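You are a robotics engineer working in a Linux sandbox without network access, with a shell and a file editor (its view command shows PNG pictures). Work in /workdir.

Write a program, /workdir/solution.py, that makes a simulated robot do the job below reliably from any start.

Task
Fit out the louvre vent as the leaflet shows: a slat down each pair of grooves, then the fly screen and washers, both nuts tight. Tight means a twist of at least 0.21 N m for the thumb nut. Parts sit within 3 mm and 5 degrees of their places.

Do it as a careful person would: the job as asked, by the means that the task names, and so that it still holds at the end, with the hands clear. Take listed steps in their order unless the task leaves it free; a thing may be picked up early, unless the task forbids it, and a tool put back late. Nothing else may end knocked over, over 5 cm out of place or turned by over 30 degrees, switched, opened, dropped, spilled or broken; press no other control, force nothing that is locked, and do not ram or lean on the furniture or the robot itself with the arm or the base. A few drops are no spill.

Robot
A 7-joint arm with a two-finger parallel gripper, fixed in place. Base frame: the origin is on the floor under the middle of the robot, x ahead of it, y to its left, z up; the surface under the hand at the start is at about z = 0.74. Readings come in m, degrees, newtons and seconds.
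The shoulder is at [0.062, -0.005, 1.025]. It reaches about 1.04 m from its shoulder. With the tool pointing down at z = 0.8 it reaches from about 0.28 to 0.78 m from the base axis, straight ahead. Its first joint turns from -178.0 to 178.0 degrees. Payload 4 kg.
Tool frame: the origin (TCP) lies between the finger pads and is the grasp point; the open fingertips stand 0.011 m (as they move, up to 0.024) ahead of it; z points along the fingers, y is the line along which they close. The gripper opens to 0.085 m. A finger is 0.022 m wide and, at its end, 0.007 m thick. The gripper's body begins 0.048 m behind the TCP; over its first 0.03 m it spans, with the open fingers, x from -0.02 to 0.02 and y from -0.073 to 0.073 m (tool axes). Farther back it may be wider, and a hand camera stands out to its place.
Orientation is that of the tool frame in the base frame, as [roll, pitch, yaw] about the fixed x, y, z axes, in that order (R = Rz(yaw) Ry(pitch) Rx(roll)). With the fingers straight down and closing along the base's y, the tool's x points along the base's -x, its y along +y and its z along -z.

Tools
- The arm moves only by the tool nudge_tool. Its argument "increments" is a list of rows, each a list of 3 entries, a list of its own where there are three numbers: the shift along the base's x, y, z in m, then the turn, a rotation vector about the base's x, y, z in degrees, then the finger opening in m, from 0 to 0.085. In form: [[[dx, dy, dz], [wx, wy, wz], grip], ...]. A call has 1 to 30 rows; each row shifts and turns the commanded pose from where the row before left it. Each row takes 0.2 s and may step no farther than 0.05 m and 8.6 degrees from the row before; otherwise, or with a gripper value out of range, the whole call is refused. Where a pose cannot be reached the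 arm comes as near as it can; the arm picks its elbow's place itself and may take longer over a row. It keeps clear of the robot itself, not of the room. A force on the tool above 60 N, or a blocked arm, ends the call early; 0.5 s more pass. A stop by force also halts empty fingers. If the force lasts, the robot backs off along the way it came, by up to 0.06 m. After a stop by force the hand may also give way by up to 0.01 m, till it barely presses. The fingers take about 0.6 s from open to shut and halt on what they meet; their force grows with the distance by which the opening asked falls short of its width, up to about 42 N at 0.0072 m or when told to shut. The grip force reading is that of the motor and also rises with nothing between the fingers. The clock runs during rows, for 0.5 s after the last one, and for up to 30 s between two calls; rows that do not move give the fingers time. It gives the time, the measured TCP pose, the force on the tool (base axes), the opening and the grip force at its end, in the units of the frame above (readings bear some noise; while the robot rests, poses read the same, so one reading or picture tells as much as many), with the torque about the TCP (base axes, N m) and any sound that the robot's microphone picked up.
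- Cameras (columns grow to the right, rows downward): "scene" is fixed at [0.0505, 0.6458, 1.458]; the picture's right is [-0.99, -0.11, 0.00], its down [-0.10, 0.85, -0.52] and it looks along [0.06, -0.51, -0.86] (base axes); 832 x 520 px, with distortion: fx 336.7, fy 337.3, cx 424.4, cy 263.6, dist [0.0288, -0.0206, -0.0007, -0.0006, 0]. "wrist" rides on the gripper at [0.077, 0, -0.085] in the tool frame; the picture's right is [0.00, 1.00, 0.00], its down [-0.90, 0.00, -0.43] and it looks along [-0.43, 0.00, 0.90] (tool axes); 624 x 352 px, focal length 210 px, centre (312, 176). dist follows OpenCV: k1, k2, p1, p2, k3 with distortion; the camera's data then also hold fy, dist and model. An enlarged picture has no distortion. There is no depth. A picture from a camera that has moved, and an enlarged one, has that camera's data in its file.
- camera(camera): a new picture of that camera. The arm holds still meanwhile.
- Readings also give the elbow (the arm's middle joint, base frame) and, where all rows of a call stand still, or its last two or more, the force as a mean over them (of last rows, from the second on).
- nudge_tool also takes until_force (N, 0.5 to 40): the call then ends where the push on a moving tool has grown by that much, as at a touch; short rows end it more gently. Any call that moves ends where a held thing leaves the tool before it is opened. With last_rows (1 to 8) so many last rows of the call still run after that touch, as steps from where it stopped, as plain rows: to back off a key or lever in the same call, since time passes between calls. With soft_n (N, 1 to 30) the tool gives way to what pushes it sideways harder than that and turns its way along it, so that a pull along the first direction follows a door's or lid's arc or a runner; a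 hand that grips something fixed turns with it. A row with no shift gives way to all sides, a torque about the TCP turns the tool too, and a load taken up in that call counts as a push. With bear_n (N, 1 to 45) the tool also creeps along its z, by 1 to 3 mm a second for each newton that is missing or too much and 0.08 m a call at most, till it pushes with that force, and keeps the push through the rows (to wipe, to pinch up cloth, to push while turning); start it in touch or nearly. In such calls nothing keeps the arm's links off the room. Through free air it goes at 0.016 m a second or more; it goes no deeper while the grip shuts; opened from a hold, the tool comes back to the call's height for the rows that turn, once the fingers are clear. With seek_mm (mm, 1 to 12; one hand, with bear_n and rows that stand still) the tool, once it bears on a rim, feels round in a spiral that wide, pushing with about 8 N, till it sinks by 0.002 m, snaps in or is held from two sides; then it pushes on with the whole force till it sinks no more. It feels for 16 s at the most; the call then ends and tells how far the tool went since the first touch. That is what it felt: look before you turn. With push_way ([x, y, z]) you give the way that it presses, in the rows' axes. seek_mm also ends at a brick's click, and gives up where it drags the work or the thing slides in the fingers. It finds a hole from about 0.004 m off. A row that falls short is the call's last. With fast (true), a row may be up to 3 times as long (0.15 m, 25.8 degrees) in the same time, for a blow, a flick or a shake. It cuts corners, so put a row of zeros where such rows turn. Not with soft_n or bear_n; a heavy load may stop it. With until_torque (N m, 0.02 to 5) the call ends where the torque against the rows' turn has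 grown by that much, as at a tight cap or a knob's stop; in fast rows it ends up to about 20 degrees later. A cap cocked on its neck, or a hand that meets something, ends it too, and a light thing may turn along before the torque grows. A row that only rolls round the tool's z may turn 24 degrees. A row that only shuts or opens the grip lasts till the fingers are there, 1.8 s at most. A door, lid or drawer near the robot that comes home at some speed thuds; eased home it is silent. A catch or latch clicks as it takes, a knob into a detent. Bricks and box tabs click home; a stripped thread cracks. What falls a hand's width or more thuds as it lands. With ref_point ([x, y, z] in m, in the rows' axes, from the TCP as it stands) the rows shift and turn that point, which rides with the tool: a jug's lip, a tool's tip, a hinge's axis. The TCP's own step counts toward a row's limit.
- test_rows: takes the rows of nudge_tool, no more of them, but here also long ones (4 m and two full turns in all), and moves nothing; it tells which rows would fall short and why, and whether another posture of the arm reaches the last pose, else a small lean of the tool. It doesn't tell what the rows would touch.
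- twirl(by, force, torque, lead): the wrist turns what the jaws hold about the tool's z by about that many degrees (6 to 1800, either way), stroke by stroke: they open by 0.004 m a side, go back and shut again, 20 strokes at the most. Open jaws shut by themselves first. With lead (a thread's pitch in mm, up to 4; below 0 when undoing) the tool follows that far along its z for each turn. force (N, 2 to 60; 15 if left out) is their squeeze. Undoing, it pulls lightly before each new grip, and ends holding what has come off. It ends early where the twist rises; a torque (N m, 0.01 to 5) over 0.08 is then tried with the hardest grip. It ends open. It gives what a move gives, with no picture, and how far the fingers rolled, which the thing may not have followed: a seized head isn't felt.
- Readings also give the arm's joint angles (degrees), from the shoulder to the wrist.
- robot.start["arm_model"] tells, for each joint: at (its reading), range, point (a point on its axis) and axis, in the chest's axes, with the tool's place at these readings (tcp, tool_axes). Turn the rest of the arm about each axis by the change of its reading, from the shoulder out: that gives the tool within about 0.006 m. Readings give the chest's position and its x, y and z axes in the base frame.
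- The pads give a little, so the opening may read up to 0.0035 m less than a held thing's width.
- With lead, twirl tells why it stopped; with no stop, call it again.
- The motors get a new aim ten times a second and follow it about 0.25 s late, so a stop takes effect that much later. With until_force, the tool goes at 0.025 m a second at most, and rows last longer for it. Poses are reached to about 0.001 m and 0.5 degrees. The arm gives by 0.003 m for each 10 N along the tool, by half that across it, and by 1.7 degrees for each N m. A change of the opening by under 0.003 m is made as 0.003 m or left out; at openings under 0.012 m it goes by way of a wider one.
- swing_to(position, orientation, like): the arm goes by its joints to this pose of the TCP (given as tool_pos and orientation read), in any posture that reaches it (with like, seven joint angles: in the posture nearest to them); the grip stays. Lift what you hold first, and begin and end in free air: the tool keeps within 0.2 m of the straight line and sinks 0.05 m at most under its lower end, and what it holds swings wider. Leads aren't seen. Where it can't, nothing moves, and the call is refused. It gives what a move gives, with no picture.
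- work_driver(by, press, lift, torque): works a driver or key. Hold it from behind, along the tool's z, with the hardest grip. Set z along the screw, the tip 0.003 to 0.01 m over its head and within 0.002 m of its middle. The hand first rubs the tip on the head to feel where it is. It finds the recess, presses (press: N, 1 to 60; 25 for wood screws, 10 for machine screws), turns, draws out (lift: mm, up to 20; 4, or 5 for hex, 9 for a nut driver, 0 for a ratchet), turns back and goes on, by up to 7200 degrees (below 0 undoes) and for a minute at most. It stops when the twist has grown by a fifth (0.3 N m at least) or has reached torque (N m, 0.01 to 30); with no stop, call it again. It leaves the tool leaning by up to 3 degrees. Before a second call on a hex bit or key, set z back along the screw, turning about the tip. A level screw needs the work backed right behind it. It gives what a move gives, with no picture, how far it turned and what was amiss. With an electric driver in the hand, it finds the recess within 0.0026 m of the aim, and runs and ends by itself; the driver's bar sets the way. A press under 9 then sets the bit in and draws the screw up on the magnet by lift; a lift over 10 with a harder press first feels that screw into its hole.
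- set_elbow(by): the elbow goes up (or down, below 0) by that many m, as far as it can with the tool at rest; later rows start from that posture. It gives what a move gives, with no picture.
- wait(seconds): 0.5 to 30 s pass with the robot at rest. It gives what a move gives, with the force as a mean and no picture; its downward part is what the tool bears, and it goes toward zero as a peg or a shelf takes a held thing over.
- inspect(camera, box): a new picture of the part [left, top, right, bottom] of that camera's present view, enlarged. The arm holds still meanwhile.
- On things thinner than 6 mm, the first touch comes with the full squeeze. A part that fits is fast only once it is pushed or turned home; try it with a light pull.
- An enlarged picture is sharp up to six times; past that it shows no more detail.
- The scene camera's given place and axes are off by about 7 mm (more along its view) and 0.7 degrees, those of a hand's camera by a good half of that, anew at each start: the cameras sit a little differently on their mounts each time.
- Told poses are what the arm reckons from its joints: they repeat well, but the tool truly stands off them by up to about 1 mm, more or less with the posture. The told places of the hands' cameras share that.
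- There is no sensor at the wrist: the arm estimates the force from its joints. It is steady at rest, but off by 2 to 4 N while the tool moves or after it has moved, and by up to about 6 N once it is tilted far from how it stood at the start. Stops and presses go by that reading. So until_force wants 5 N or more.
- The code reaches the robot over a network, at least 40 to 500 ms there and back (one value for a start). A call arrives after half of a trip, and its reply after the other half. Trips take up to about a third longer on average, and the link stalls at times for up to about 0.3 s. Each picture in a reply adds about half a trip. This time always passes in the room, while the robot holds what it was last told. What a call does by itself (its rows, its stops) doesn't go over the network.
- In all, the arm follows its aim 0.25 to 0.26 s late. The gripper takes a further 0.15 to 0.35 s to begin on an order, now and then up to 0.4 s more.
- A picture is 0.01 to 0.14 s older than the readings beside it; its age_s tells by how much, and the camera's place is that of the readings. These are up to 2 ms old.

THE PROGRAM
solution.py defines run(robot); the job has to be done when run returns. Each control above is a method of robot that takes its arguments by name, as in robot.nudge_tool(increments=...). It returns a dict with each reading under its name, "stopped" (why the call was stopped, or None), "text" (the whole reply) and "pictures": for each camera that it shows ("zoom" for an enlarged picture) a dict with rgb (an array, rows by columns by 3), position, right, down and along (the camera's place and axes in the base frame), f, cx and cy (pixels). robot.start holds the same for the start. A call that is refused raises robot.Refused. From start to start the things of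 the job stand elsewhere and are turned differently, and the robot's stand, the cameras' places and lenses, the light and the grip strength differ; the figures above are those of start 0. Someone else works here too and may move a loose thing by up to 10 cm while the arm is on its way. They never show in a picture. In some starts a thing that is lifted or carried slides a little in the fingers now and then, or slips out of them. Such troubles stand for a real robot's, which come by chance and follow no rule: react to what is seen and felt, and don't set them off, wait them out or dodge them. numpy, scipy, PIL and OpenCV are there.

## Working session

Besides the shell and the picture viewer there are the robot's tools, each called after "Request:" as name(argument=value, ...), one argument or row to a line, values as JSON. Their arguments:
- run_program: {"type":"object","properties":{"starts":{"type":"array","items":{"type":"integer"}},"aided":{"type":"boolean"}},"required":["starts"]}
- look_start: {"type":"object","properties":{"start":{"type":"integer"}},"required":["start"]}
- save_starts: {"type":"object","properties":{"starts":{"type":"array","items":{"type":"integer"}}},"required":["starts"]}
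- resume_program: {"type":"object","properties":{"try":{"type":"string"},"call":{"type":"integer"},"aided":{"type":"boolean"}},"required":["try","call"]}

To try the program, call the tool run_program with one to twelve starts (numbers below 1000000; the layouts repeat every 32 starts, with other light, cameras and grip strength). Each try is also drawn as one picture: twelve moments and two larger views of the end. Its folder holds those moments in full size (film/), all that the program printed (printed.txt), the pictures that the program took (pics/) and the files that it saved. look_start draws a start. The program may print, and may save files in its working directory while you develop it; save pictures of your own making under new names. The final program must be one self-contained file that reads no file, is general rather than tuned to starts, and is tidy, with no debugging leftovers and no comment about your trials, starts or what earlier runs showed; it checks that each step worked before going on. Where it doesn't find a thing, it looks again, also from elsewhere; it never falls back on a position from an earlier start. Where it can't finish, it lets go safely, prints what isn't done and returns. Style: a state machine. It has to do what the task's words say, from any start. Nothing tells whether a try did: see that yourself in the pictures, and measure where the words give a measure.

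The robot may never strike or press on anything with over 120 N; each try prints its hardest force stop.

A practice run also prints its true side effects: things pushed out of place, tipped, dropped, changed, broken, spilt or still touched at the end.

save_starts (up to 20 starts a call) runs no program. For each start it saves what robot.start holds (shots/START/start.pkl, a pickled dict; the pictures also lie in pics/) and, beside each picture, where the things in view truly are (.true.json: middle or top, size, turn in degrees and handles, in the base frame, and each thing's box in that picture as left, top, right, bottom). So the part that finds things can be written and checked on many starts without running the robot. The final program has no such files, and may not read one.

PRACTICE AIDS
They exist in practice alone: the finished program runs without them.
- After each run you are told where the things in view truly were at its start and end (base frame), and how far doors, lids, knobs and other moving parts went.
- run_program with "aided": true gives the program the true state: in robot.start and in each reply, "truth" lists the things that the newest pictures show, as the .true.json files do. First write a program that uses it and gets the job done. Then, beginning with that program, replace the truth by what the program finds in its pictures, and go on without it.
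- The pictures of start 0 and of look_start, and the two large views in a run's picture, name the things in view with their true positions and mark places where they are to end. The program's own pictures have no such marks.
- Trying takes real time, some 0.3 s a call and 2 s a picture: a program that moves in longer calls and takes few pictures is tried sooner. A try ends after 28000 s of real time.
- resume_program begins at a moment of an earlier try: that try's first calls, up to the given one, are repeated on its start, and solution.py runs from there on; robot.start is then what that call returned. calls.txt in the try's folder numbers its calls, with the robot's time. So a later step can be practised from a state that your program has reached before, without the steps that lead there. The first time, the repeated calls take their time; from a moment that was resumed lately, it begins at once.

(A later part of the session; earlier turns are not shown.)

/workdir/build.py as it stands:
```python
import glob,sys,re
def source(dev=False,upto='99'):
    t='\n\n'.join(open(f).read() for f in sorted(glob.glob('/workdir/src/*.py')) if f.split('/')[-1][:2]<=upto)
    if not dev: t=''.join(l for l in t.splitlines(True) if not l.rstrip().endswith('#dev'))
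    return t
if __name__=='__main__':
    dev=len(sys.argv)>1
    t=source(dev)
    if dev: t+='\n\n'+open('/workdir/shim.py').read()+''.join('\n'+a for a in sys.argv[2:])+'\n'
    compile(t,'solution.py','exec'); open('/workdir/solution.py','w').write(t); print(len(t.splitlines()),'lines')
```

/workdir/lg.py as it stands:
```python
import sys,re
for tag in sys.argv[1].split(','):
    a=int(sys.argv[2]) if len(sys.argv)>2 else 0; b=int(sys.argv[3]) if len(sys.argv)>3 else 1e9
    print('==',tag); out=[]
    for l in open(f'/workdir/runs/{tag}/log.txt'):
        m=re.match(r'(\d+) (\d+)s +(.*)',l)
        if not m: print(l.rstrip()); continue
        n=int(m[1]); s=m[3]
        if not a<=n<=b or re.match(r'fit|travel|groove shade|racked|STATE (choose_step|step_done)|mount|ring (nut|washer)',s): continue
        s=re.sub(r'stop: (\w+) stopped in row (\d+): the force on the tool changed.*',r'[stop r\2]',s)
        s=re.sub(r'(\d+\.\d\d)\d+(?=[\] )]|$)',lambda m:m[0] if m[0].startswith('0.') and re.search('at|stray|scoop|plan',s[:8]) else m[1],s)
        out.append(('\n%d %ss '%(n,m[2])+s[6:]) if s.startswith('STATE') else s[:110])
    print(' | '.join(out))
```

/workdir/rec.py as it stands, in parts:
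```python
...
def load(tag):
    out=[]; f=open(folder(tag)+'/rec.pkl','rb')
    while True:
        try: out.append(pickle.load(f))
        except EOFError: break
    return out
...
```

View /workdir/runs/025_start44/film.png

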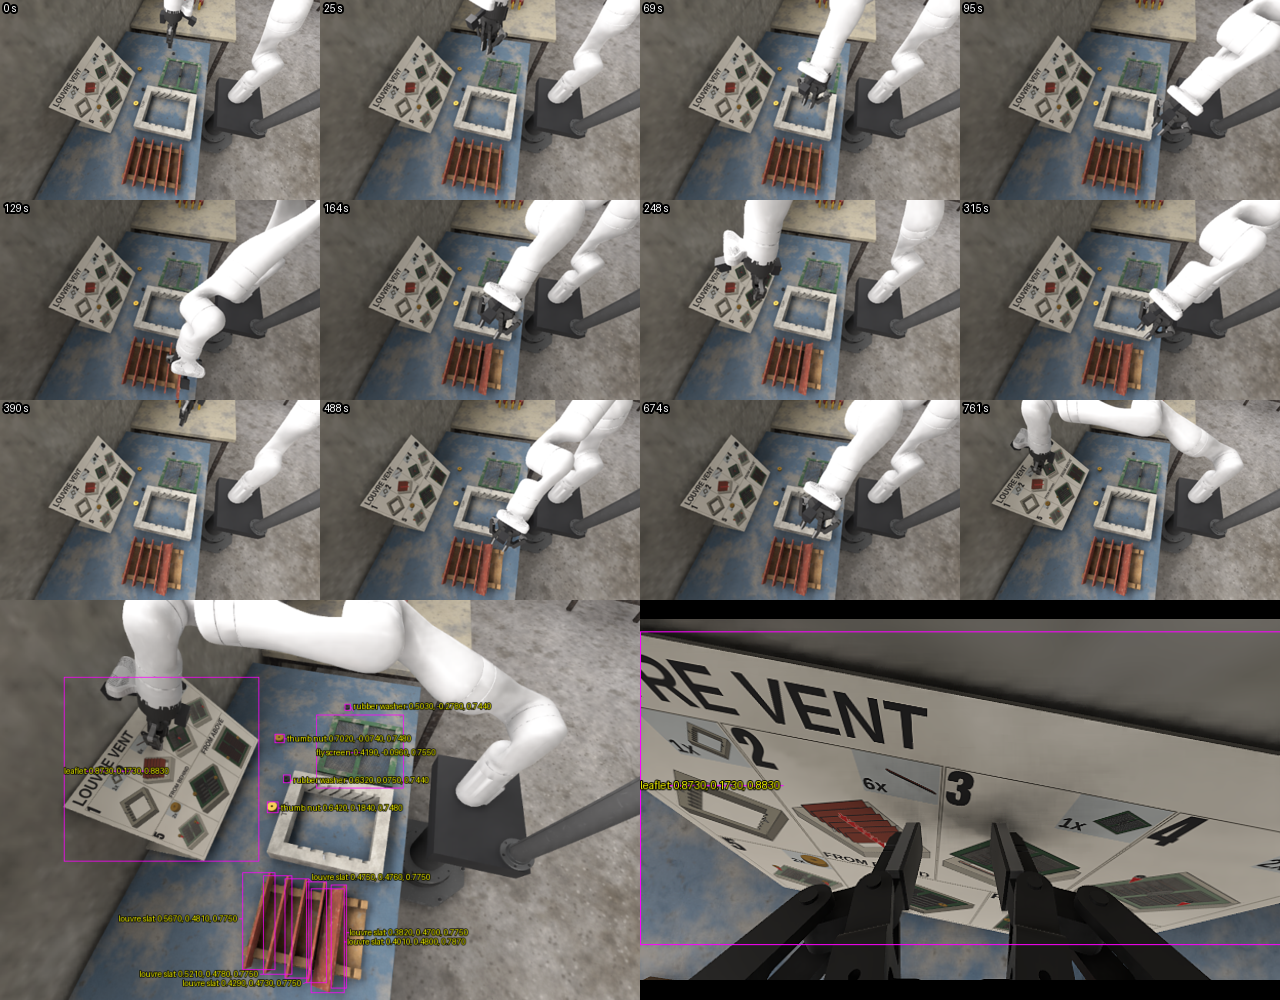

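```bash
cd /workdir; grep -n "find_leaflet\|best_fit" runs/025_start44/log.txt | head -12 | cut -c1-220; sed -n '/^17[0-9] /p' runs/025_start44/log.txt | cut -c1-200; cat src/30_bench.py; grep -n "LEAFLET" src/25_things.py
```

```text
170 390s travel [0.4440 -0.0855 1.12] q [-13 3 0 92 0 74 0] legs 1 off 3
171 390s red at [0.2010 -0.3982 0.7697] 0.0000
172 394s travel [0.5388 0.5298 1.08] q [48 35 0 61 0 53 0] legs 1 off 2
173 394s red at [0.3494 0.3521 0.7697] 0.0000
174 397s travel [0.6007 0.2976 1.10] q [29 27 0 65 0 67 0] legs 1 off 0
175 397s red at [0.9750 0.1772 0.7697] 0.8092
177 403s SETBACK a move was cut short
177 403s STATE recover
# ---------------------------------------------------------------- what stands on the bench

def grid(low, high, step=0.006):
    """Points that fill a box."""
    axes = [np.linspace(a, b, 1 + int(np.ceil((b - a) / step))) for a, b in zip(low, high)]
    return np.stack(np.meshgrid(*axes), -1).reshape(-1, 3)


def vent_body():
    (u, v), (inner_u, inner_v) = VENT_OUTER, VENT_INNER
    top = grid((-u, -v, 0), (u, v, 0))
    rim = Outline.rectangle(VENT_OUTER, ANY).points
    return np.vstack([top[(abs(top[:, 0]) > inner_u) | (abs(top[:, 1]) > inner_v)],
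                      Outline.rectangle(VENT_INNER, ANY).points, rim - 0.02 * UP, rim - 0.04 * UP]
                     + [grid((-0.003, v - 0.003, 0), (0.003, v + 0.003, STUD_HEIGHT)) for v in STUD_V])


def rack_body():
    """From the table under its middle, with x along the slats."""
    x, y = RACK_HALF
    rail = grid((RAIL_SPAN[0], -y, RACK_FLOOR), (RAIL_SPAN[1], y, RAIL_HEIGHT), 0.01)
    return np.vstack([grid((-x, -y, RACK_FLOOR), (x, y, RACK_FLOOR), 0.009), rail, rail * [-1, 1, 1]])


VENT_BODY, RACK_BODY = vent_body(), rack_body()
VENT_BOX = np.array([[-VENT_OUTER[0], -VENT_OUTER[1], -VENT_HEIGHT], [*VENT_OUTER, 0]])
SLAT_BOX = np.array([[-SLAT_HALF, -SLAT_THICK / 2, -SLAT_WIDE], [SLAT_HALF, SLAT_THICK / 2, 0]])
SLAT_BODY, SLAT_CORNERS = grid(*SLAT_BOX), corners(SLAT_BOX)
SLAT_FACE = Pose([0, SLAT_THICK / 2, -SLAT_WIDE / 2], turn("x", -90))      # the middle of a face, z out of it
SLAT_FACE_BOX = np.array([[-SLAT_HALF, -SLAT_WIDE / 2, -SLAT_THICK], [SLAT_HALF, SLAT_WIDE / 2, 0]])
SCREEN_BOX = np.array([[-SCREEN_HALF, -SCREEN_HALF, -SCREEN_THICK], [SCREEN_HALF, SCREEN_HALF, 0]])
SCREEN_BARS = [np.array([[x0, y0, -SCREEN_THICK], [x1, y1, 0.0]]) for x0, y0, x1, y1 in [
    (-0.125, -0.125, 0.125, -0.103), (-0.125, 0.103, 0.125, 0.125), (-0.125, -0.008, 0.125, 0.008),
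    (-0.125, -0.125, -0.107, 0.125), (0.107, -0.125, 0.125, 0.125)]]
HANDLE_BOX = np.array([[-HANDLE_HALF[0], -HANDLE_HALF[1], 0], [*HANDLE_HALF, HANDLE_HEIGHT]])
SCREEN_BODY = np.vstack([grid(low * [1, 1, 0], high) for low, high in SCREEN_BARS] + [grid(*HANDLE_BOX)])
LEAFLET_BODY = grid((0, -LEAFLET_HALF, 0), (0, LEAFLET_HALF, LEAFLET_LENGTH), 0.012) @ turn("y", LEAFLET_LEAN).T


class Bench:
    """The things found so far, as points that the hand keeps clear of."""

    def __init__(self, shoulder):
        self.table = TABLE_Z
        ring = Outline.circle(0.05, ANY).points[::3] + shoulder
        self.bodies = {"robot": np.vstack([ring + z * UP for z in np.arange(-0.28, 0.06, 0.02)])}

    def put(self, name, pose, body):
        self.bodies[name] = pose.out(body)

    def remove(self, prefix):
        self.bodies = {name: body for name, body in self.bodies.items() if not name.startswith(prefix)}

    def named(self, prefix):
        return [body for name, body in self.bodies.items() if name.startswith(prefix)]

    def points(self, *ignored):
        return np.vstack([body for name, body in self.bodies.items() if name not in ignored])

    def clearance(self, pose, boxes, points, table=True):
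        """How far boxes that ride with a pose stay from the points and, if asked, the table."""
        local = pose.into(points).astype(np.float32)
        local = local[((local > boxes.min((0, 1)) - 0.05) & (local < boxes.max((0, 1)) + 0.05)).all(1)]
        middle, half = boxes.mean(1), (boxes[:, 1] - boxes[:, 0]) / 2
        outside = np.maximum(abs(local[:, None] - middle.astype(np.float32)) - half.astype(np.float32), 0)
        nearest = np.sqrt(np.min(np.einsum("nbk,nbk->nb", outside, outside), initial=0.05 ** 2))
        lowest = np.min(pose.out(middle)[:, 2] - half @ abs(pose.R[2]))
        return min(nearest, lowest - self.table) if table else nearest
34:    rise = 0.10 * np.array([np.sin(np.radians(LEAFLET_LEAN)), 0, np.cos(np.radians(LEAFLET_LEAN))])
35:    left, right = np.array([0, LEAFLET_HALF, 0]), np.array([0, -LEAFLET_HALF, 0])
40:VENT, SCREEN, SLAT, LEAFLET = vent_outline(), screen_outline(), slat_outline(), leaflet_outline()
```

```bash
cd /workdir; cat src/20_see.py; cat src/25_things.py
```

```text
# ---------------------------------------------------------------- seeing

BRIGHT = (0.6, 0.3, 0.1)
DARK = (-0.2, -0.3, -0.5)
RED = (1.0, -0.9, 0.0)
GREEN = (-0.5, 1.0, -0.3)
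YELLOW = (0.9, 0.4, -0.7)
ANY = (0.0, 0.0, 0.0)


class View:
    """A picture of the wrist camera, with what it takes to measure in it."""

    def __init__(self, picture, mount, gap, blur=0.7, seat=CAMERA):
        axes = np.transpose([picture["right"], picture["down"], picture["along"]])
        self.told = Pose(picture["position"], Rotation.from_matrix(axes).as_matrix())
        self.camera = self.told.adjusted(mount)
        self.tool = self.told * seat.inverse()
        self.f = picture["f"]
        self.centre = np.array([picture["cx"], picture["cy"]]) - 0.5
        self.rgb = cv2.GaussianBlur(np.asarray(picture["rgb"], np.float32), (0, 0), blur)
        self.size = np.array(self.rgb.shape[1::-1])
        self.free = np.zeros(self.rgb.shape[:2], np.float32)
        self.free[3:-3, 3:-3] = 1
        for box in finger_boxes(gap):
            self.cover(self.tool.out(corners(box, 0.002)))
        self.level = 20 + float(np.median(self.rgb[self.free > 0])) if self.free.any() else 100.0

    def silhouette(self, points):
        """A mask of the pixels that a convex thing takes up."""
        outline = np.round(4 * np.clip(self.project(points), -7000, 7000)).astype(np.int32)
        return cv2.fillConvexPoly(np.zeros(self.free.shape, np.uint8), cv2.convexHull(outline), 1, shift=2)

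    def cover(self, points):
        """Marks what lies behind a convex thing as not seen."""
        self.free[self.silhouette(points) > 0] = 0

    def project(self, points, camera=None):
        seen = (camera or self.camera).into(points)
        return self.f * seen[..., :2] / np.maximum(seen[..., 2:], 0.005) + self.centre

    def depth(self, points):
        return self.camera.into(points)[..., 2]

    def colours(self, points):
        """The colour at each point, and whether the point is in sight."""
        pixels = self.project(points)
        return sample(self.rgb, pixels), (sample(self.free, pixels) > 0.99) & (self.depth(points) > 0.02)


def redness(rgb):
    return np.log(rgb + 8) @ np.float32([1, -2, 1])


def sample(image, pixels):
    """An image's values at any array of (column, row) places."""
    flat = np.clip(pixels, -9, 9000).astype(np.float32).reshape(-1, pixels.shape[-2], 2)
    values = cv2.remap(image, flat, None, cv2.INTER_LINEAR)
    return values.reshape(pixels.shape[:-1] + image.shape[2:])


class Outline:
    """Points on a thing's edges. Each has the way along its edge (the thing lies to the left),
    the colour by which the thing stands out there, and the side face that drops (or rises) from it."""

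    def __init__(self, points, ways, colour, drop=(0, 0, 0)):
        self.points = np.array(points, float)
        self.ways, self.colour, self.drop = (np.broadcast_to(np.array(a, float), self.points.shape)
                                             for a in (ways, colour, drop))

    def __add__(self, other):
        return Outline(*(np.vstack([getattr(self, a), getattr(other, a)])
                         for a in ("points", "ways", "colour", "drop")))

    @staticmethod
    def line(a, b, colour, drop=0.0, step=0.004, margin=0.003):
        a, b = (np.r_[p, 0.0][:3] for p in (a, b))
        length = np.linalg.norm(b - a)
        spots = np.linspace(margin, length - margin, max(2, round(length / step)))
        return Outline(a + np.outer(spots, unit(b - a)), unit(b - a), colour, (0, 0, -drop))

    @staticmethod
    def rectangle(half, colour, drop=0.0, centre=(0, 0), hole=False):
        ring = np.array([[-1, -1], [1, -1], [1, 1], [-1, 1]]) * half + centre
        ring = ring[::-1] if hole else ring
        sides = [Outline.line(ring[i - 1], ring[i], colour, drop) for i in range(4)]
        return sum(sides[1:], sides[0])

    @staticmethod
    def circle(radius, colour, drop=0.0, centre=(0, 0, 0), hole=False, sides=48):
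        """A circle, or with few sides a polygon that has a side square to the x axis."""
        angles = np.radians(np.arange(48) * 7.5 + 3.75 * (sides < 48))
        facing = np.round(angles * sides / (2 * np.pi)) * 2 * np.pi / sides
        out, normal = (np.c_[np.cos(a), np.sin(a), 0 * a] for a in (angles, facing))
        out *= radius * np.cos(np.pi / sides) / np.cos(angles - facing)[:, None]
        return Outline(out + centre, np.cross(UP, normal) * (-1 if hole else 1), colour, (0, 0, -drop))


def plan_grid(centre, height, half, cell):
    steps = cell * np.arange(-int(half / cell), int(half / cell) + 1)
    x, y = np.meshgrid(centre[0] + steps, centre[1] + steps)
    return np.dstack([x, y, np.full_like(x, height)])


def search(views, outline, centre, reach, yaws=(0,), cell=0.004, count=1):
    """The best places for an outline that lies level, at the height of `centre` and within reach
    of it: (score up to 1, pose), best first."""
    rim = int(np.linalg.norm(outline.points, axis=1).max() / cell) + 2
    plane = plan_grid(centre, centre[2], reach + rim * cell, cell)
    slopes, seen = np.zeros((2,) + plane.shape[:2], np.float32), np.zeros(plane.shape[:2], np.float32)
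    for view in views:
        rgb, visible = view.colours(plane)
        shade = cv2.GaussianBlur(rgb @ np.float32(outline.colour[0]) / view.level, (0, 0), 0.8)
        slope = np.array(np.gradient(shade)[::-1])
        visible = cv2.erode(visible.astype(np.float32), np.ones((5, 5)))
        slopes += visible * slope / (np.hypot(*slope) + 0.03)
        seen += visible
    layers = [*(slopes / np.maximum(seen, 1)), (seen == 0).astype(np.float32)]
    best, best_yaw = np.zeros(seen.shape), np.zeros(seen.shape)
    for yaw in yaws:
        spots = np.round(outline.points @ turn("z", yaw).T / cell).astype(int) + rim
        weights = (np.cross(UP, outline.ways) @ turn("z", yaw).T + UP) / len(spots)
        sums = []
        for layer, weight in zip(layers, weights.T):
            kernel = np.zeros((2 * rim + 1,) * 2, np.float32)
            np.add.at(kernel, (spots[:, 1], spots[:, 0]), weight)
            sums.append(cv2.filter2D(layer, -1, kernel, borderType=cv2.BORDER_CONSTANT))
        score = (sums[0] + sums[1]) / np.sqrt(np.maximum(1 - sums[2], 0.4))
        best_yaw[score > best] = yaw
        best = np.maximum(best, score)
    best[np.linalg.norm(plane - centre, axis=2) > reach] = 0
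    peaks = np.flatnonzero((best == cv2.dilate(best, np.ones((7, 7)))) & (best > 0.1))
    peaks = peaks[np.argsort(-best.flat[peaks])][:count]
    return [(best.flat[i], Pose.flat(*plane.reshape(-1, 3)[i], best_yaw.flat[i])) for i in peaks]


def find_edges(view, camera, outline, pose, reach):
    """Looks across each point of an outline for its edge, up to `reach` mm or a few pixels away.
    Gives the points in sight, those with an edge, the edges' pixels and the ways across them."""
    points = pose.out(outline.points)
    pixels = view.project(points, camera)
    along = unit(view.project(points + 1e-4 * outline.ways @ pose.R.T, camera) - pixels + 1e-12)
    inward = np.c_[along[:, 1], -along[:, 0]]
    flank = np.sum((pixels - view.project(points + outline.drop @ pose.R.T, camera)) * inward, 1)
    depth = camera.into(points)[:, 2]
    radius = np.clip(reach * 1e-3 * view.f / np.maximum(depth, 0.05), 2.5, 60)[:, None]
    offsets = np.arange(-np.ceil(radius.max()) - 4, np.ceil(radius.max()) + 4.1, 0.5)
    lines = pixels[:, None] + offsets[:, None] * inward[:, None]
    clear = sample(view.free, lines) > 0.99
    rgb = sum(sample(view.rgb, lines + side * along[:, None]) for side in (-1.2, 0, 1.2))
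    change = np.gradient(rgb, axis=1) * (4 / 3 / view.level)
    rise = np.einsum("nkc,nc->nk", change, outline.colour)
    either = (flank > 4) | ~outline.colour.any(1)       # a lit side face may outshine the top
    rise[either] = 0.6 * np.linalg.norm(change[either], axis=2)
    trend = np.minimum(np.roll(rise, 6, 1), np.roll(rise, -6, 1))
    rise = (rise - np.maximum(trend, 0)) * clear
    peak = np.argmax(rise * np.exp(-(offsets / radius) ** 2) * (abs(offsets) <= radius), 1)
    strength = rise[np.arange(len(rise)), peak]
    weight = np.clip(rise - 0.5 * strength[:, None], 0, None) * (abs(offsets - offsets[peak, None]) <= 2)
    offset = (weight @ offsets) / (weight.sum(1) + 1e-9)
    distinct = np.where(outline.drop[:, 2] > 0, flank < -4, (flank < 0.4) | (flank > 4))
    in_sight = distinct & (depth > 0.02) & clear[:, abs(offsets) <= 3].all(1)
    return in_sight, in_sight & (strength > 0.03), pixels + offset[:, None] * inward, inward


class Fit:
    """An outline laid onto pictures. `loose` tells how far the pose may be off (mm, degrees, in
    its own axes). With `mount`, the camera's true place on the hand is fitted too, starting from that.
    `support` is the share of the points in sight that found their edge, `count` their number."""

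    MOUNT_LOOSE = np.array([4.0, 4.0, 4.0, 0.5, 0.5, 0.5])

    def __init__(self, views, outline, pose, loose, reach, mount=None):
        loose = np.r_[loose, self.MOUNT_LOOSE * (mount is not None)]
        free = np.flatnonzero(loose)
        x = np.r_[np.zeros(6), np.zeros(6) if mount is None else mount]

        def cameras(x):
            return [view.camera if mount is None else view.told.adjusted(x[6:]) for view in views]

        def misses(x):
            points = pose.adjusted(x).out(outline.points)
            return np.concatenate([np.sum((view.project(points, camera) - edge) * inward, 1)[found]
                                   for view, camera, (_, found, edge, inward) in zip(views, cameras(x), edges)])

        scale = max(view.f / max(view.depth(pose.p), 0.1) for view in views) * 1e-3
        for span in reach * np.array([1, 0.7, 0.45, 0.25, 0.12, 0.06]):
            edges = [find_edges(view, camera, outline, pose.adjusted(x), span)
                     for view, camera in zip(views, cameras(x))]
            for _ in range(4):
                miss = misses(x)
                slope = np.array([misses(x + 0.01 * np.eye(12)[i]) - miss for i in free]).T * 100 * loose[free]
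                weight = 1 / (1 + (miss / max(0.4, span * scale / 4)) ** 2)
                known = slope.T @ (slope * weight[:, None]) + np.eye(len(free))
                x[free] -= loose[free] * np.linalg.solve(known, slope.T @ (weight * miss) + x[free] / loose[free])
        self.pose, self.mount = pose.adjusted(x), x[6:]
        self.count = int(np.sum(abs(misses(x)) < max(1.0, 0.25 * scale)))
        self.support = self.count / max(1, sum(in_sight.sum() for in_sight, *_ in edges))
        self.doubt = np.zeros(12)
        self.doubt[free] = loose[free] * np.sqrt(np.diag(np.linalg.inv(known)))
        note("fit", x[:6], "sup", self.support, self.count, "doubt", self.doubt[:6], fit=(views, outline, self.pose))  #dev


def best_fit(views, outline, poses, loose, reach):
    """The fit that finds most edges, of those begun at several poses."""
    return max((Fit(views, outline, pose, loose, reach) for pose in poses), key=lambda fit: fit.count)
# ---------------------------------------------------------------- the things' outlines

def vent_outline():
    """The top face: its rim, its opening and the grooves' mouths."""
    u, v = VENT_INNER
    edges = [((u, v), (u, -v)), ((-u, -v), (-u, v))]
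    left = []
    for start, end in zip(GROOVE_U + 0.0073, np.r_[GROOVE_U[1:] - 0.0073, u]):
        left += [((start - 0.008, GROOVE_END), (start, GROOVE_END)), ((start, GROOVE_END), (start, v)),
                 ((start, v), (end, v))]
    edges += left + [((b[0], -b[1]), (a[0], -a[1])) for a, b in left]
    return sum((Outline.line(a, b, BRIGHT, VENT_HEIGHT) for a, b in edges),
               Outline.rectangle(VENT_OUTER, BRIGHT, VENT_HEIGHT))


def screen_outline():
    outline = Outline.rectangle((SCREEN_HALF,) * 2, GREEN, SCREEN_THICK)
    for side in (1, -1):
        outline += Outline.rectangle((0.107, 0.0475), GREEN, SCREEN_THICK, (0, side * 0.0555), hole=True)
    return outline


def slat_outline(drop=0.0):
    """The slat's upper edge face; x runs along the slat and z up its width."""
    x, y = SLAT_HALF, SLAT_THICK / 2
    outline = Outline.line((-x, -y), (x, -y), RED, drop) + Outline.line((x, y), (-x, y), RED, drop)
    for side in (1, -1):
        outline += Outline.line((side * x, -side * y), (side * x, side * y), RED, drop, 0.0006, 0.0015)
    return outline


def leaflet_outline():
    """The leaflet's lower edge, along y, and the foot of its sides."""
    rise = 0.10 * np.array([np.sin(np.radians(LEAFLET_LEAN)), 0, np.cos(np.radians(LEAFLET_LEAN))])
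    left, right = np.array([0, LEAFLET_HALF, 0]), np.array([0, -LEAFLET_HALF, 0])
    return (Outline.line(left, right, BRIGHT) + Outline.line(right, right + rise, BRIGHT)
            + Outline.line(left + rise, left, BRIGHT))


VENT, SCREEN, SLAT, LEAFLET = vent_outline(), screen_outline(), slat_outline(), leaflet_outline()
SLAT_ASLANT = slat_outline(SLAT_WIDE)          # for views that also show its faces
SLAT_BROW = Outline.line((0.09, SLAT_THICK / 2), (-0.09, SLAT_THICK / 2), RED)     # shows against the dark when seated
STUD_TIP = Outline.circle(0.002, ANY)
LEVEL = (10, 10, 0, 0, 0, 4)                   # a thing that lies level may be off in plan only
VENT_RIM = Outline.rectangle(VENT_OUTER, BRIGHT, VENT_HEIGHT)
SCREEN_HOLES = (Outline.circle(0.00375, BRIGHT, centre=(0, STUD_V[0], 0), hole=True)
                + Outline.circle(0.00375, BRIGHT, centre=(0, STUD_V[1], 0), hole=True))


class Ring:
    """A kind of part that goes onto a stud. Its pose is that of the middle of its top face."""

    def __init__(self, name, radius, sides, hole, head, boss, colour, squeeze, rest):
        self.name, self.radius = name, radius
        self.head = head                       # the height of the part that is gripped
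        self.height = head + boss[1]           # with the boss under it
        self.pitch = 360 / sides               # it looks the same when turned by this
        self.squeeze = squeeze                 # the opening asked of the jaws
        self.rest = rest                       # its top over the vent, when it has been set on the stud
        self.opening = 2 * radius + 0.014
        self.disc = Outline.circle(radius - 0.0002, colour)
        rim = Outline.circle(radius, ANY, head, sides=sides) + Outline.circle(radius, ANY, -head, -head * UP, sides=sides)
        self.outline = rim + Outline.circle(hole, ANY, hole=True)
        self.faces = [(self.outline, self.height, Pose([0, 0, 0]))]     # each with its height and the ring's pose in it
        if boss[1]:
            under = rim + Outline.circle(boss[0], ANY, boss[1], boss[1] * UP) + Outline.circle(hole, ANY, 0, boss[1] * UP, True)
            self.faces.append((under, head, Pose(-head * UP, turn("x", 180))))
        self.box = np.array([[-radius, -radius, -self.height], [radius, radius, 0]])
        self.body = np.vstack([self.disc.points, self.disc.points - head * UP, [[0, 0, 0]]])

    def turns(self, pose):
        """The poses from which a fit finds how the sides stand."""
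        return [pose * Pose.flat(0, 0, 0, yaw) for yaw in (0, -10, 10)[:1 + 2 * (self.pitch > 10)]]

    def resting(self, view, point, floor, sink):
        """The pose of a ring that shows at a point, either way up or on its rim, on a floor
        whose height is known to `sink` mm; or None."""
        ray, fits = point - view.camera.p, []

        def at(height):
            return point + ray * (floor + height - point[2]) / ray[2]

        for outline, height, ring in self.faces:
            starts = [(pose, (5, 5, sink, 0, 0, self.pitch // 10 * 3)) for pose in self.turns(Pose(at(height)))]
            starts += [(Pose(at(self.radius), turn("ZY", [yaw, 90])) * Pose(self.head / 2 * UP), (sink, 5, 5, 15, 0, 0))
                       for yaw in bearing(-ray) + np.arange(-75, 76, 30)]
            fits += [(Fit([view], outline, pose, loose, 6), ring) for pose, loose in starts]
        fits = [(fit, ring) for fit, ring in fits if fit.pose.R[:, 2] @ unit(ray) < -0.15]      # edge-on, any line would do
        fit, ring = max(fits, key=lambda found: found[0].count * found[0].support)
        note("ring", self.name, fit.support, fit.count, (fit.pose * ring).p, (fit.pose * ring).R[:, 2])  #dev
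        face = view.colours(fit.pose.out(0.8 * self.disc.points))[0].mean(1)
        smooth = np.median(abs(np.diff(face))) < 0.035 * view.level                             # mesh has edges all over
        return fit.pose * ring if smooth and fit.support > 0.65 and fit.count > 40 else None


WASHER = Ring("washer", 0.011, 48, 0.0035, 0.008, (0, 0), DARK, squeeze=0.018, rest=0.016)
NUT = Ring("nut", 0.015, 12, 0.0033, 0.011, (0.009, 0.005), YELLOW, squeeze=0.0, rest=0.038)
NUT_HOME = 0.032                               # the nut's top over the vent, when run down
NUT_TORQUE = 0.3
```

```bash
cd /workdir; head -40 runs/025_start44/log.txt | grep -v travel | cut -c1-220; cat rec.py; cat t14.py | head -40
```

```text
0 0s STATE survey
7 19s fit [0.45 1.62 11.93 0.00 0.00 -0.03] sup 1.00 170 doubt [0.20 0.21 0.52 0.00 0.00 0.11] views (7) spot_vent
7 19s STATE calibrate
11 30s fit [0.29 -2.49 0.00 0.00 0.00 -0.17] sup 0.95 112 doubt [0.17 0.80 0.00 0.00 0.00 0.08] views (11) <genexpr>
11 30s fit [0.21 -0.12 0.00 0.00 0.00 1.12] sup 0.46 71 doubt [0.30 1.44 0.00 0.00 0.00 0.16] views (11) <genexpr>
11 30s fit [0.31 6.96 0.00 0.00 0.00 -0.54] sup 0.50 77 doubt [0.30 1.17 0.00 0.00 0.00 0.13] views (11) <genexpr>
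30 62s fit [0.33 -5.01 -12.07 0.00 0.00 0.13] sup 0.99 1763 doubt [0.06 0.07 0.22 0.00 0.00 0.05] views (23 25 27 30) calibrate
30 62s groove shade 0.6102
30 62s groove shade 0.8315
30 62s fit [-0.08 -0.05 -0.20 0.00 0.00 0.05] sup 0.99 3412 doubt [0.05 0.05 0.17 0.00 0.00 0.03] views (23 25 27 30) calibrate
30 62s mount [0.8577 2.16 11.75 -0.1035 -0.0317 -0.1775] vent [0.4501 0.2015 0.7947] 0.1581 10
30 62s seat [0.0747 0.0362 0.1171]
30 62s fit [0.55 -0.28 0.00 0.00 0.00 -0.37] sup 0.78 557 doubt [0.09 0.24 0.00 0.00 0.00 0.05] views (23 25 27 30) <genexpr>
30 62s fit [0.67 -9.29 0.00 0.00 0.00 1.63] sup 0.62 449 doubt [0.11 0.37 0.00 0.00 0.00 0.06] views (23 25 27 30) <genexpr>
30 62s fit [0.84 3.85 0.00 0.00 0.00 -0.26] sup 0.56 376 doubt [0.14 1.23 0.00 0.00 0.00 0.07] views (23 25 27 30) <genexpr>
30 62s STATE step_done
30 62s STATE choose_step
30 62s STATE find_slats
47 104s fit [0.71 -0.65 0.57 0.00 0.21 0.34] sup 0.99 413 doubt [0.30 0.11 0.27 0.00 0.27 0.10] views (37 40 43 47) racked_slats
47 104s racked [0.3375 0.4687 0.8022] [0.8019 0.8026] 0.9904 [0.2997 0.1051 0.2704 0.0000 0.2715 0.1033]
47 104s fit [0.43 0.75 0.37 0.00 0.05 0.39] sup 0.99 363 doubt [0.32 0.15 0.32 0.00 0.32 0.15] views (37 40 43 47) racked_slats
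47 104s racked [0.4749 0.4771 0.8020] [0.8019 0.8021] 0.9918 [0.3193 0.1525 0.3167 0.0000 0.3225 0.1511]
47 104s fit [1.22 0.79 0.84 0.00 0.07 0.32] sup 0.99 412 doubt [0.31 0.11 0.28 0.00 0.28 0.11] views (37 40 43 47) racked_slats
47 104s racked [0.4290 0.4743 0.8025] [0.8024 0.8026] 0.9880 [0.3063 0.1111 0.2809 0.0000 0.2831 0.1102]
47 104s fit [-0.01 -0.85 0.81 0.00 0.22 0.33] sup 0.98 460 doubt [0.29 0.09 0.27 0.00 0.27 0.09] views (37 40 43 47) racked_slats
47 104s racked [0.3833 0.4715 0.8025] [0.8021 0.8029] 0.9829 [0.2926 0.0924 0.2662 0.0000 0.2694 0.0924]
"""helpers to read a run's record"""
import pickle,glob,sys,cv2,numpy as np
import build
G={}
exec(build.source(False),G); globals().update({k:v for k,v in G.items() if not k.startswith('__')})
def folder(tag):
    return '/workdir/runs/'+tag
def load(tag):
    out=[]; f=open(folder(tag)+'/rec.pkl','rb')
    while True:
        try: out.append(pickle.load(f))
        except EOFError: break
    return out
def pic(c):
    ps=c['reply']['pictures']
    p=ps.get('zoom') or ps.get('wrist') or ps.get('scene')
    return dict(p,rgb=cv2.imdecode(p['rgb'],1)) if p else None
def calls(R): return {r['n']:r for r in R if r['kind']=='call'}
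def sheet(ims,cols,out,sc=1.0):
    ims=[cv2.resize(i,None,fx=sc,fy=sc,interpolation=cv2.INTER_AREA if sc<1 else cv2.INTER_CUBIC) for i in ims]
    h=max(i.shape[0] for i in ims); w=max(i.shape[1] for i in ims); rows=-(-len(ims)//cols)
    S=np.zeros((rows*h,cols*w,3),np.uint8)
    for k,i in enumerate(ims): S[k//cols*h:k//cols*h+i.shape[0],k%cols*w:k%cols*w+i.shape[1]]=i
    cv2.imwrite(out,S[...,::-1])
def overlay(R,n,fits=True,last=True):
    c=calls(R)[n]; p=pic(c); im=p['rgb'].copy()
    if fits:
        F=[r for r in R if r['kind']=='fit' and any(v[0]==n for v in r['views'])]
        for r in (F[-1:] if last else F):
            v=[v for v in r['views'] if v[0]==n][-1]
            pts=Pose(*r['pose']).out(r['outline'][0]); s=Pose(v[1],v[2]).into(pts)
            px=p['f']*s[:,:2]/np.maximum(s[:,2:],0.005)+[p['cx']-0.5,p['cy']-0.5]
            free=np.unpackbits(v[3])[:im.shape[0]*im.shape[1]].reshape(im.shape[:2])
            for x,y in px:
                if 0<=x<im.shape[1]-1 and 0<=y<im.shape[0]-1: im[int(round(y)),int(round(x))]=(0,255,255) if free[int(y),int(x)] else (255,0,255)
    cv2.putText(im,str(n),(5,18),0,0.6,(255,255,0),2)
    return im
if __name__=='__main__':
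    a=sys.argv[1:]; R=load(a[0]); opts=[x for x in a[1:] if x.startswith('-')]; ns=[int(x) for x in a[1:] if not x.startswith('-')]
    ims=[overlay(R,n,'-raw' not in opts,'-all' not in opts) for n in ns]
    sheet(ims,1 if len(ims)==1 else 2 if len(ims)<=6 else 3,'/workdir/v1.png',2 if len(ims)==1 else 1.2 if len(ims)<=6 else 0.9)
from rec import *
import re
def mount_of(tag):
    for l in open(folder(tag)+'/log.txt'):
        if ' mount ' in l: return np.array(re.search(r'mount \[(.*?)\]',l).group(1).split(),float)
def getview(C,n,mount):
    k=n
    while not C[k]['reply'].get('tool_pos'): k-=1
    return View(pic(C[n]),mount,C[k]['reply']['finger_gap'])
def polygon(radius,sides,colour,drop=0.0,height=0.0):
    ring=[radius*along_bearing(a)+height*UP for a in (np.arange(sides)+0.5)*360/sides]
    L=[Outline.line(ring[i-1],ring[i],colour,drop,0.0015,0.001) for i in range(sides)]
    return sum(L[1:],L[0])
if __name__=='__main__':
  for tag in ['012_start3','012_start6','012_start2']:
    R=load(tag); C=calls(R); m=mount_of(tag)
    F=[r for r in R if r['kind']=='fit' and 'take_ring' in r['text'] and np.abs(r['outline'][0]).max()>0.014]
    for g in (F[:3],F[3:6]):
        V=[getview(C,r['n'],m) for r in g]; p0=Pose(*g[-1]['pose'])
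        for Rr,rr in [(0.0149,0.0032),(0.015,0.0032),(0.015,0.0033),(0.015,0.0034),(0.0151,0.0033)]:
            o=polygon(Rr,12,ANY,0.016)+polygon(Rr,12,ANY,-0.016,-0.016)+Outline.circle(rr,ANY,hole=True,count=32)
            out=[]
            for v in V:
                f=best_fit([v],o,[p0*Pose.flat(0,0,0,a) for a in (0,10,20)],(3,3,3,0,3,10),2)
                out.append('%s t%.1f y%.1f s%.2f/%d'%(np.round(p0.into(f.pose.p)*1e3,2),rotvec(p0.R.T@f.pose.R)[1],f.pose.yaw%30,f.support,f.count))
            print(tag,g[0]['n'],Rr,rr,*out)
```

```bash
cd /workdir; cat > t35.py <<'EOF'
from rec import *
tag=sys.argv[1]; name=sys.argv[2]
R=load(tag); last=None
for r in R:
    if r['kind']=='call':
        for t in r['reply'].get('truth',[]):
            if t['name']==name:
                c=np.array(t['centre'])
                if last is None or np.abs(c-last).max()>0.001: print(r['n'],r['name'],r['reply']['time_s'],c,t['yaw'],r['reply'].get('tool_pos')); last=c
EOF
python t35.py 025_start44 leaflet; sed -n '/^1[23][0-9] /p' runs/025_start44/log.txt | cut -c1-200 | head -30; python rec.py 025_start44 69 133 175 -all
```

```text
0 start 0.0 [0.817 0.173 0.873] -90.0 [0.4869, -0.0637, 1.0262]
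177 swing_to 403.4 [0.875 0.173 0.884] -90.0 [0.8668, 0.0685, 0.9303]
182 swing_to 411.9 [0.855 0.173 0.873] -90.0 [0.7956, 0.1161, 1.1044]
228 swing_to 523.4 [0.867 0.173 0.88 ] -90.0 [0.8789, 0.1613, 0.98]
229 swing_to 525.2 [0.875 0.173 0.884] -90.0 [0.8832, 0.1569, 0.9619]
230 nudge_tool 526.4 [0.872 0.173 0.882] -90.0 [0.883, 0.1573, 0.9744]
231 nudge_tool 527.2 [0.872 0.173 0.883] -90.0 [0.8829, 0.1577, 0.9752]
232 swing_to 531.0 [0.855 0.173 0.873] -90.0 [0.5797, 0.1628, 1.0863]
279 swing_to 639.3 [0.867 0.173 0.88 ] -90.0 [0.8801, 0.1644, 0.9808]
280 swing_to 641.0 [0.875 0.173 0.884] -90.0 [0.8838, 0.1589, 0.9618]
281 nudge_tool 642.0 [0.871 0.173 0.882] -90.0 [0.8837, 0.1605, 0.9738]
282 nudge_tool 642.8 [0.872 0.173 0.882] -90.0 [0.8834, 0.1609, 0.9746]
283 swing_to 646.5 [0.855 0.173 0.873] -90.0 [0.5799, 0.1629, 1.0864]
328 swing_to 756.4 [0.867 0.173 0.88 ] -90.0 [0.8799, 0.1644, 0.9813]
329 swing_to 758.2 [0.875 0.173 0.884] -90.0 [0.8847, 0.1578, 0.9624]
330 nudge_tool 759.6 [0.872 0.173 0.883] -90.0 [0.8835, 0.1599, 0.9743]
331 nudge_tool 760.8 [0.873 0.173 0.883] -90.0 [0.8832, 0.1602, 0.9748]
121 273s scoop 0.0160 [1.70 -2.60 12.50]
122 274s scoop 0.0160 [1.80 -2.40 12.40]
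124 276s SETBACK the fingers did not close on the slat
124 276s STATE recover
127 280s STATE find_vent
131 293s travel [0.3980 0.1749 1.06] q [27 2 0 104 0 63 0] legs 4 off 3
133 293s fit [0.52 0.02 0.29 0.00 0.00 0.00] sup 1.00 214 doubt [0.17 0.15 0.24 0.00 0.00 0.09] views (133) spot_vent
133 293s fit [-1.24 6.11 0.00 0.00 0.00 2.01] sup 0.71 67 doubt [0.28 0.83 0.00 0.00 0.00 0.17] views (133) <genexpr>
133 293s fit [-0.72 -6.28 0.00 0.00 0.00 1.17] sup 0.33 44 doubt [0.33 1.36 0.00 0.00 0.00 0.15] views (133) <genexpr>
133 293s fit [-1.00 -4.97 0.00 0.00 0.00 -0.70] sup 0.35 44 doubt [0.36 1.11 0.00 0.00 0.00 0.18] views (133) <genexpr>
133 293s STATE choose_step
133 293s STATE find_slats
135 301s travel [0.3034 0.5435 1.01] q [87 48 10 50 28 92 -105] legs 2 off 1
138 309s travel [0.4504 0.4735 1.07] q [50 47 0 30 0 103 0] legs 2 off 3
```

View /workdir/v1.png

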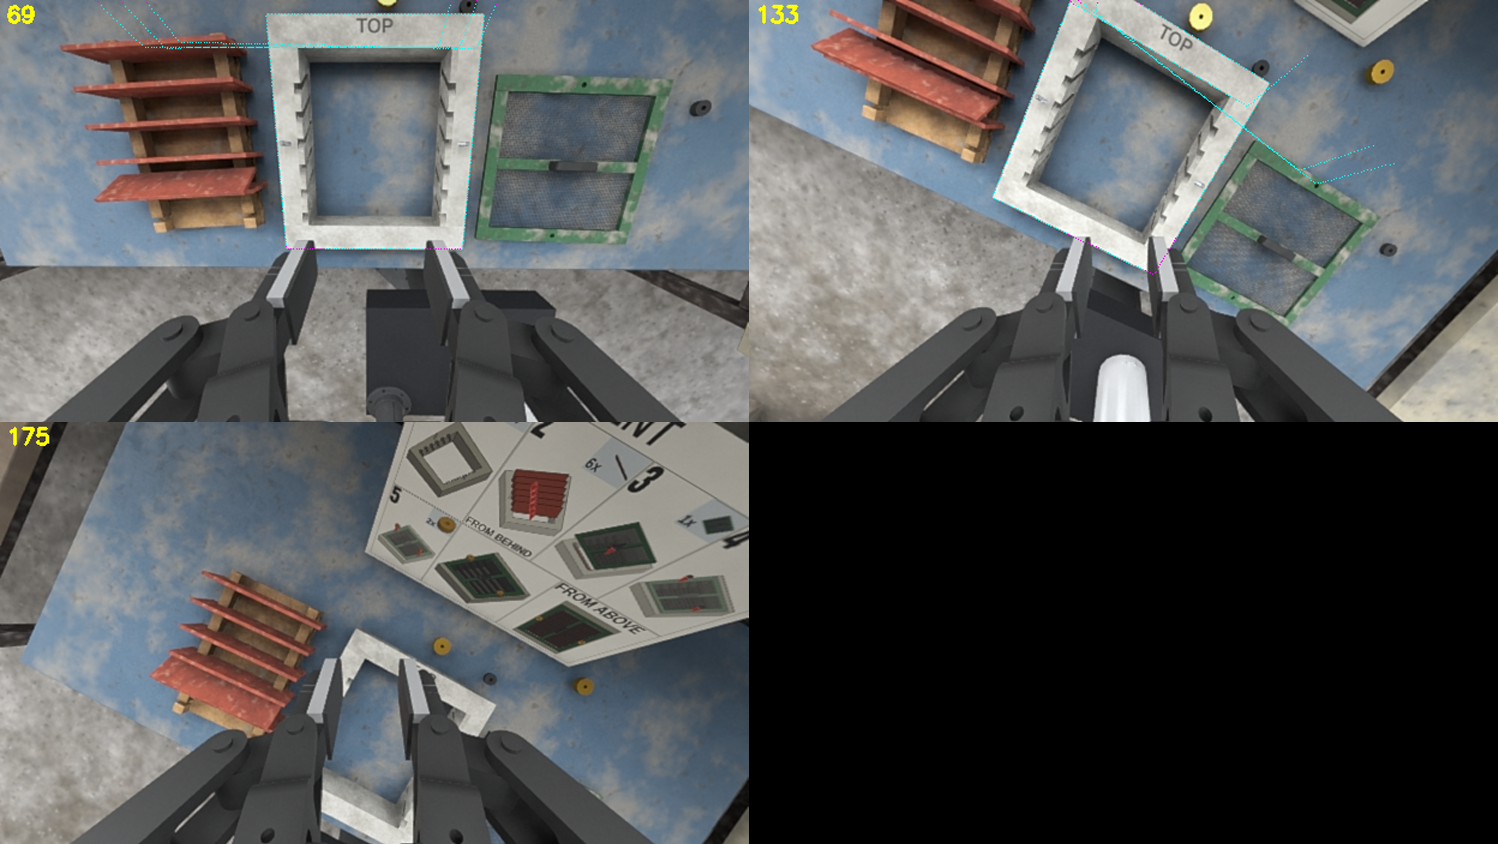

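```bash
cd /workdir; python lg.py 025_start46 180 | cut -c1-500; python lg.py 025_start49 330 470 | cut -c1-400
```

```text
== 025_start46

181 342s find_slats | red at [0.5672 0.2353 0.7699] 1.14 | stray [0.5672 0.2338 0.8042 -42.94 2.49 92.24] -27945.04 0.9552 0.0044 | red at [0.5372 0.3803 0.7699] 0.2739 | stray [0.5407 0.3476 0.7784 97.85 0.9621 1.22] -6441.20 0.7130 0.0261 | slats 2 2 | 
231 477s choose_slat | plan 2 slat loose 3 (20 0.0000 0.0300 0 0.0360 47.35 110.76) | 
231 477s take_stray | scoop 0.0060 [-2.20 0.4000 1.10] | scoop 0.0060 [-2.30 0.3000 1.10] | 
240 508s carry_slat | slat shift 0.1823 | 
245 518s square_slat | [stop r4] | touch [0.50 1.98 10.86] [-0.80 0.90 1.70] | press [0.27 2.64 10.45] [0.32 -0.39 -0.14] [-3.70 -0.20 14.70] | squared [-0.89 -0.01 11.16] [-0.08 -0.40 -0.05] | press [1.00 2.84 -0.60] [0.60 -0.11 -0.12] [-4.50 -0.90 18.40] | squared [0.31 0.62 -5.25] [0.02 0.01 -0.00] | 
265 564s carry_slat | slat shift -1.72 | 
270 573s square_slat | touch [-0.93 0.33 4.14] [0.00 -0.30 2.80] | press [-0.69 0.76 3.76] [0.17 -0.15 0.08] [-3.60 0.80 15.70] | squared [0.29 0.33 -1.31] [-0.04 -0.16 -0.01] | 
278 592s carry_slat | slat shift -0.0415 | 
283 602s insert_slat | enter 0.00 0.00 at 6.80 rise -0.01 tip -0.07 [-2.40 0.90 0.00] | enter 0.00 0.03 at 35.48 rise -0.03 tip -0.15 [-3.60 0.20 -0.50] | 
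299 619s check_slat | height 2 -0.05 | 
303 627s choose_slat | plan 3 slat loose 2 (55 0.0400 0.0160 -30.00 0.0260 21.39 55.14) | 
303 627s take_stray | scoop 0.0000 [-1.80 -0.3000 -0.6000] | scoop 0.0000 [-1.00 -0.1000 -1.70] | SETBACK the fingers did not close on the slat | 
314 670s recover | 
316 673s find_vent | SETBACK no place to look from | 
316 673s recover | 
318 678s find_vent | SETBACK no place to look from | 
318 678s recover | 
320 683s find_vent | SETBACK no place to look from | 
320 683s recover | 
322 688s find_vent | SETBACK no place to look from | 
322 688s recover | 
324 693s find_vent | SETBACK no place to look from | 
324 693s give_up | END real 845.68 cpu 108.24
== 025_start49
enter 0.35 0.00 at 6.35 rise -0.02 tip -0.52 [1.20 -1.00 -3.10] | enter 0.35 0.03 at 36.21 rise -0.01 tip 0.32 [1.70 -0.50 -1.70] | 
345 652s check_slat | height 4 0.33 | 
354 675s choose_slat | plan 5 slat loose 3 (20 0.0000 0.0300 0 0.0360 25.22 104.18) | 
354 675s take_slat | SETBACK slipped (test) | DROP at [0.5943 0.4835 0.8887] lifted [0.0092 -0.0001 0.0908] carry_slat | 
373 715s recover | 
375 717s find_vent | 
380 728s find_slats | red at [0.6155 0.5074 0.7700] 0.8514 | stray [0.6282 0.5142 0.7451 -67.86 -0.1233 -93.94] -17966.30 0.9588 0.0203 | slats 0 1 | 
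411 811s choose_slat | SETBACK no slat can be brought to its grooves | 
411 811s recover | 
413 838s find_vent | 
418 848s find_slats | red at [0.6155 0.5074 0.7700] 0.8504 | stray [0.6281 0.5140 0.7456 -67.93 -0.0431 -95.23] -17995.45 0.9611 0.0209 | slats 0 1 | 
449 933s choose_slat | SETBACK no slat can be brought to its grooves | 
449 933s recover | 
451 956s find_vent | 
456 966s find_slats | red at [0.6155 0.5074 0.7700] 0.8556
```

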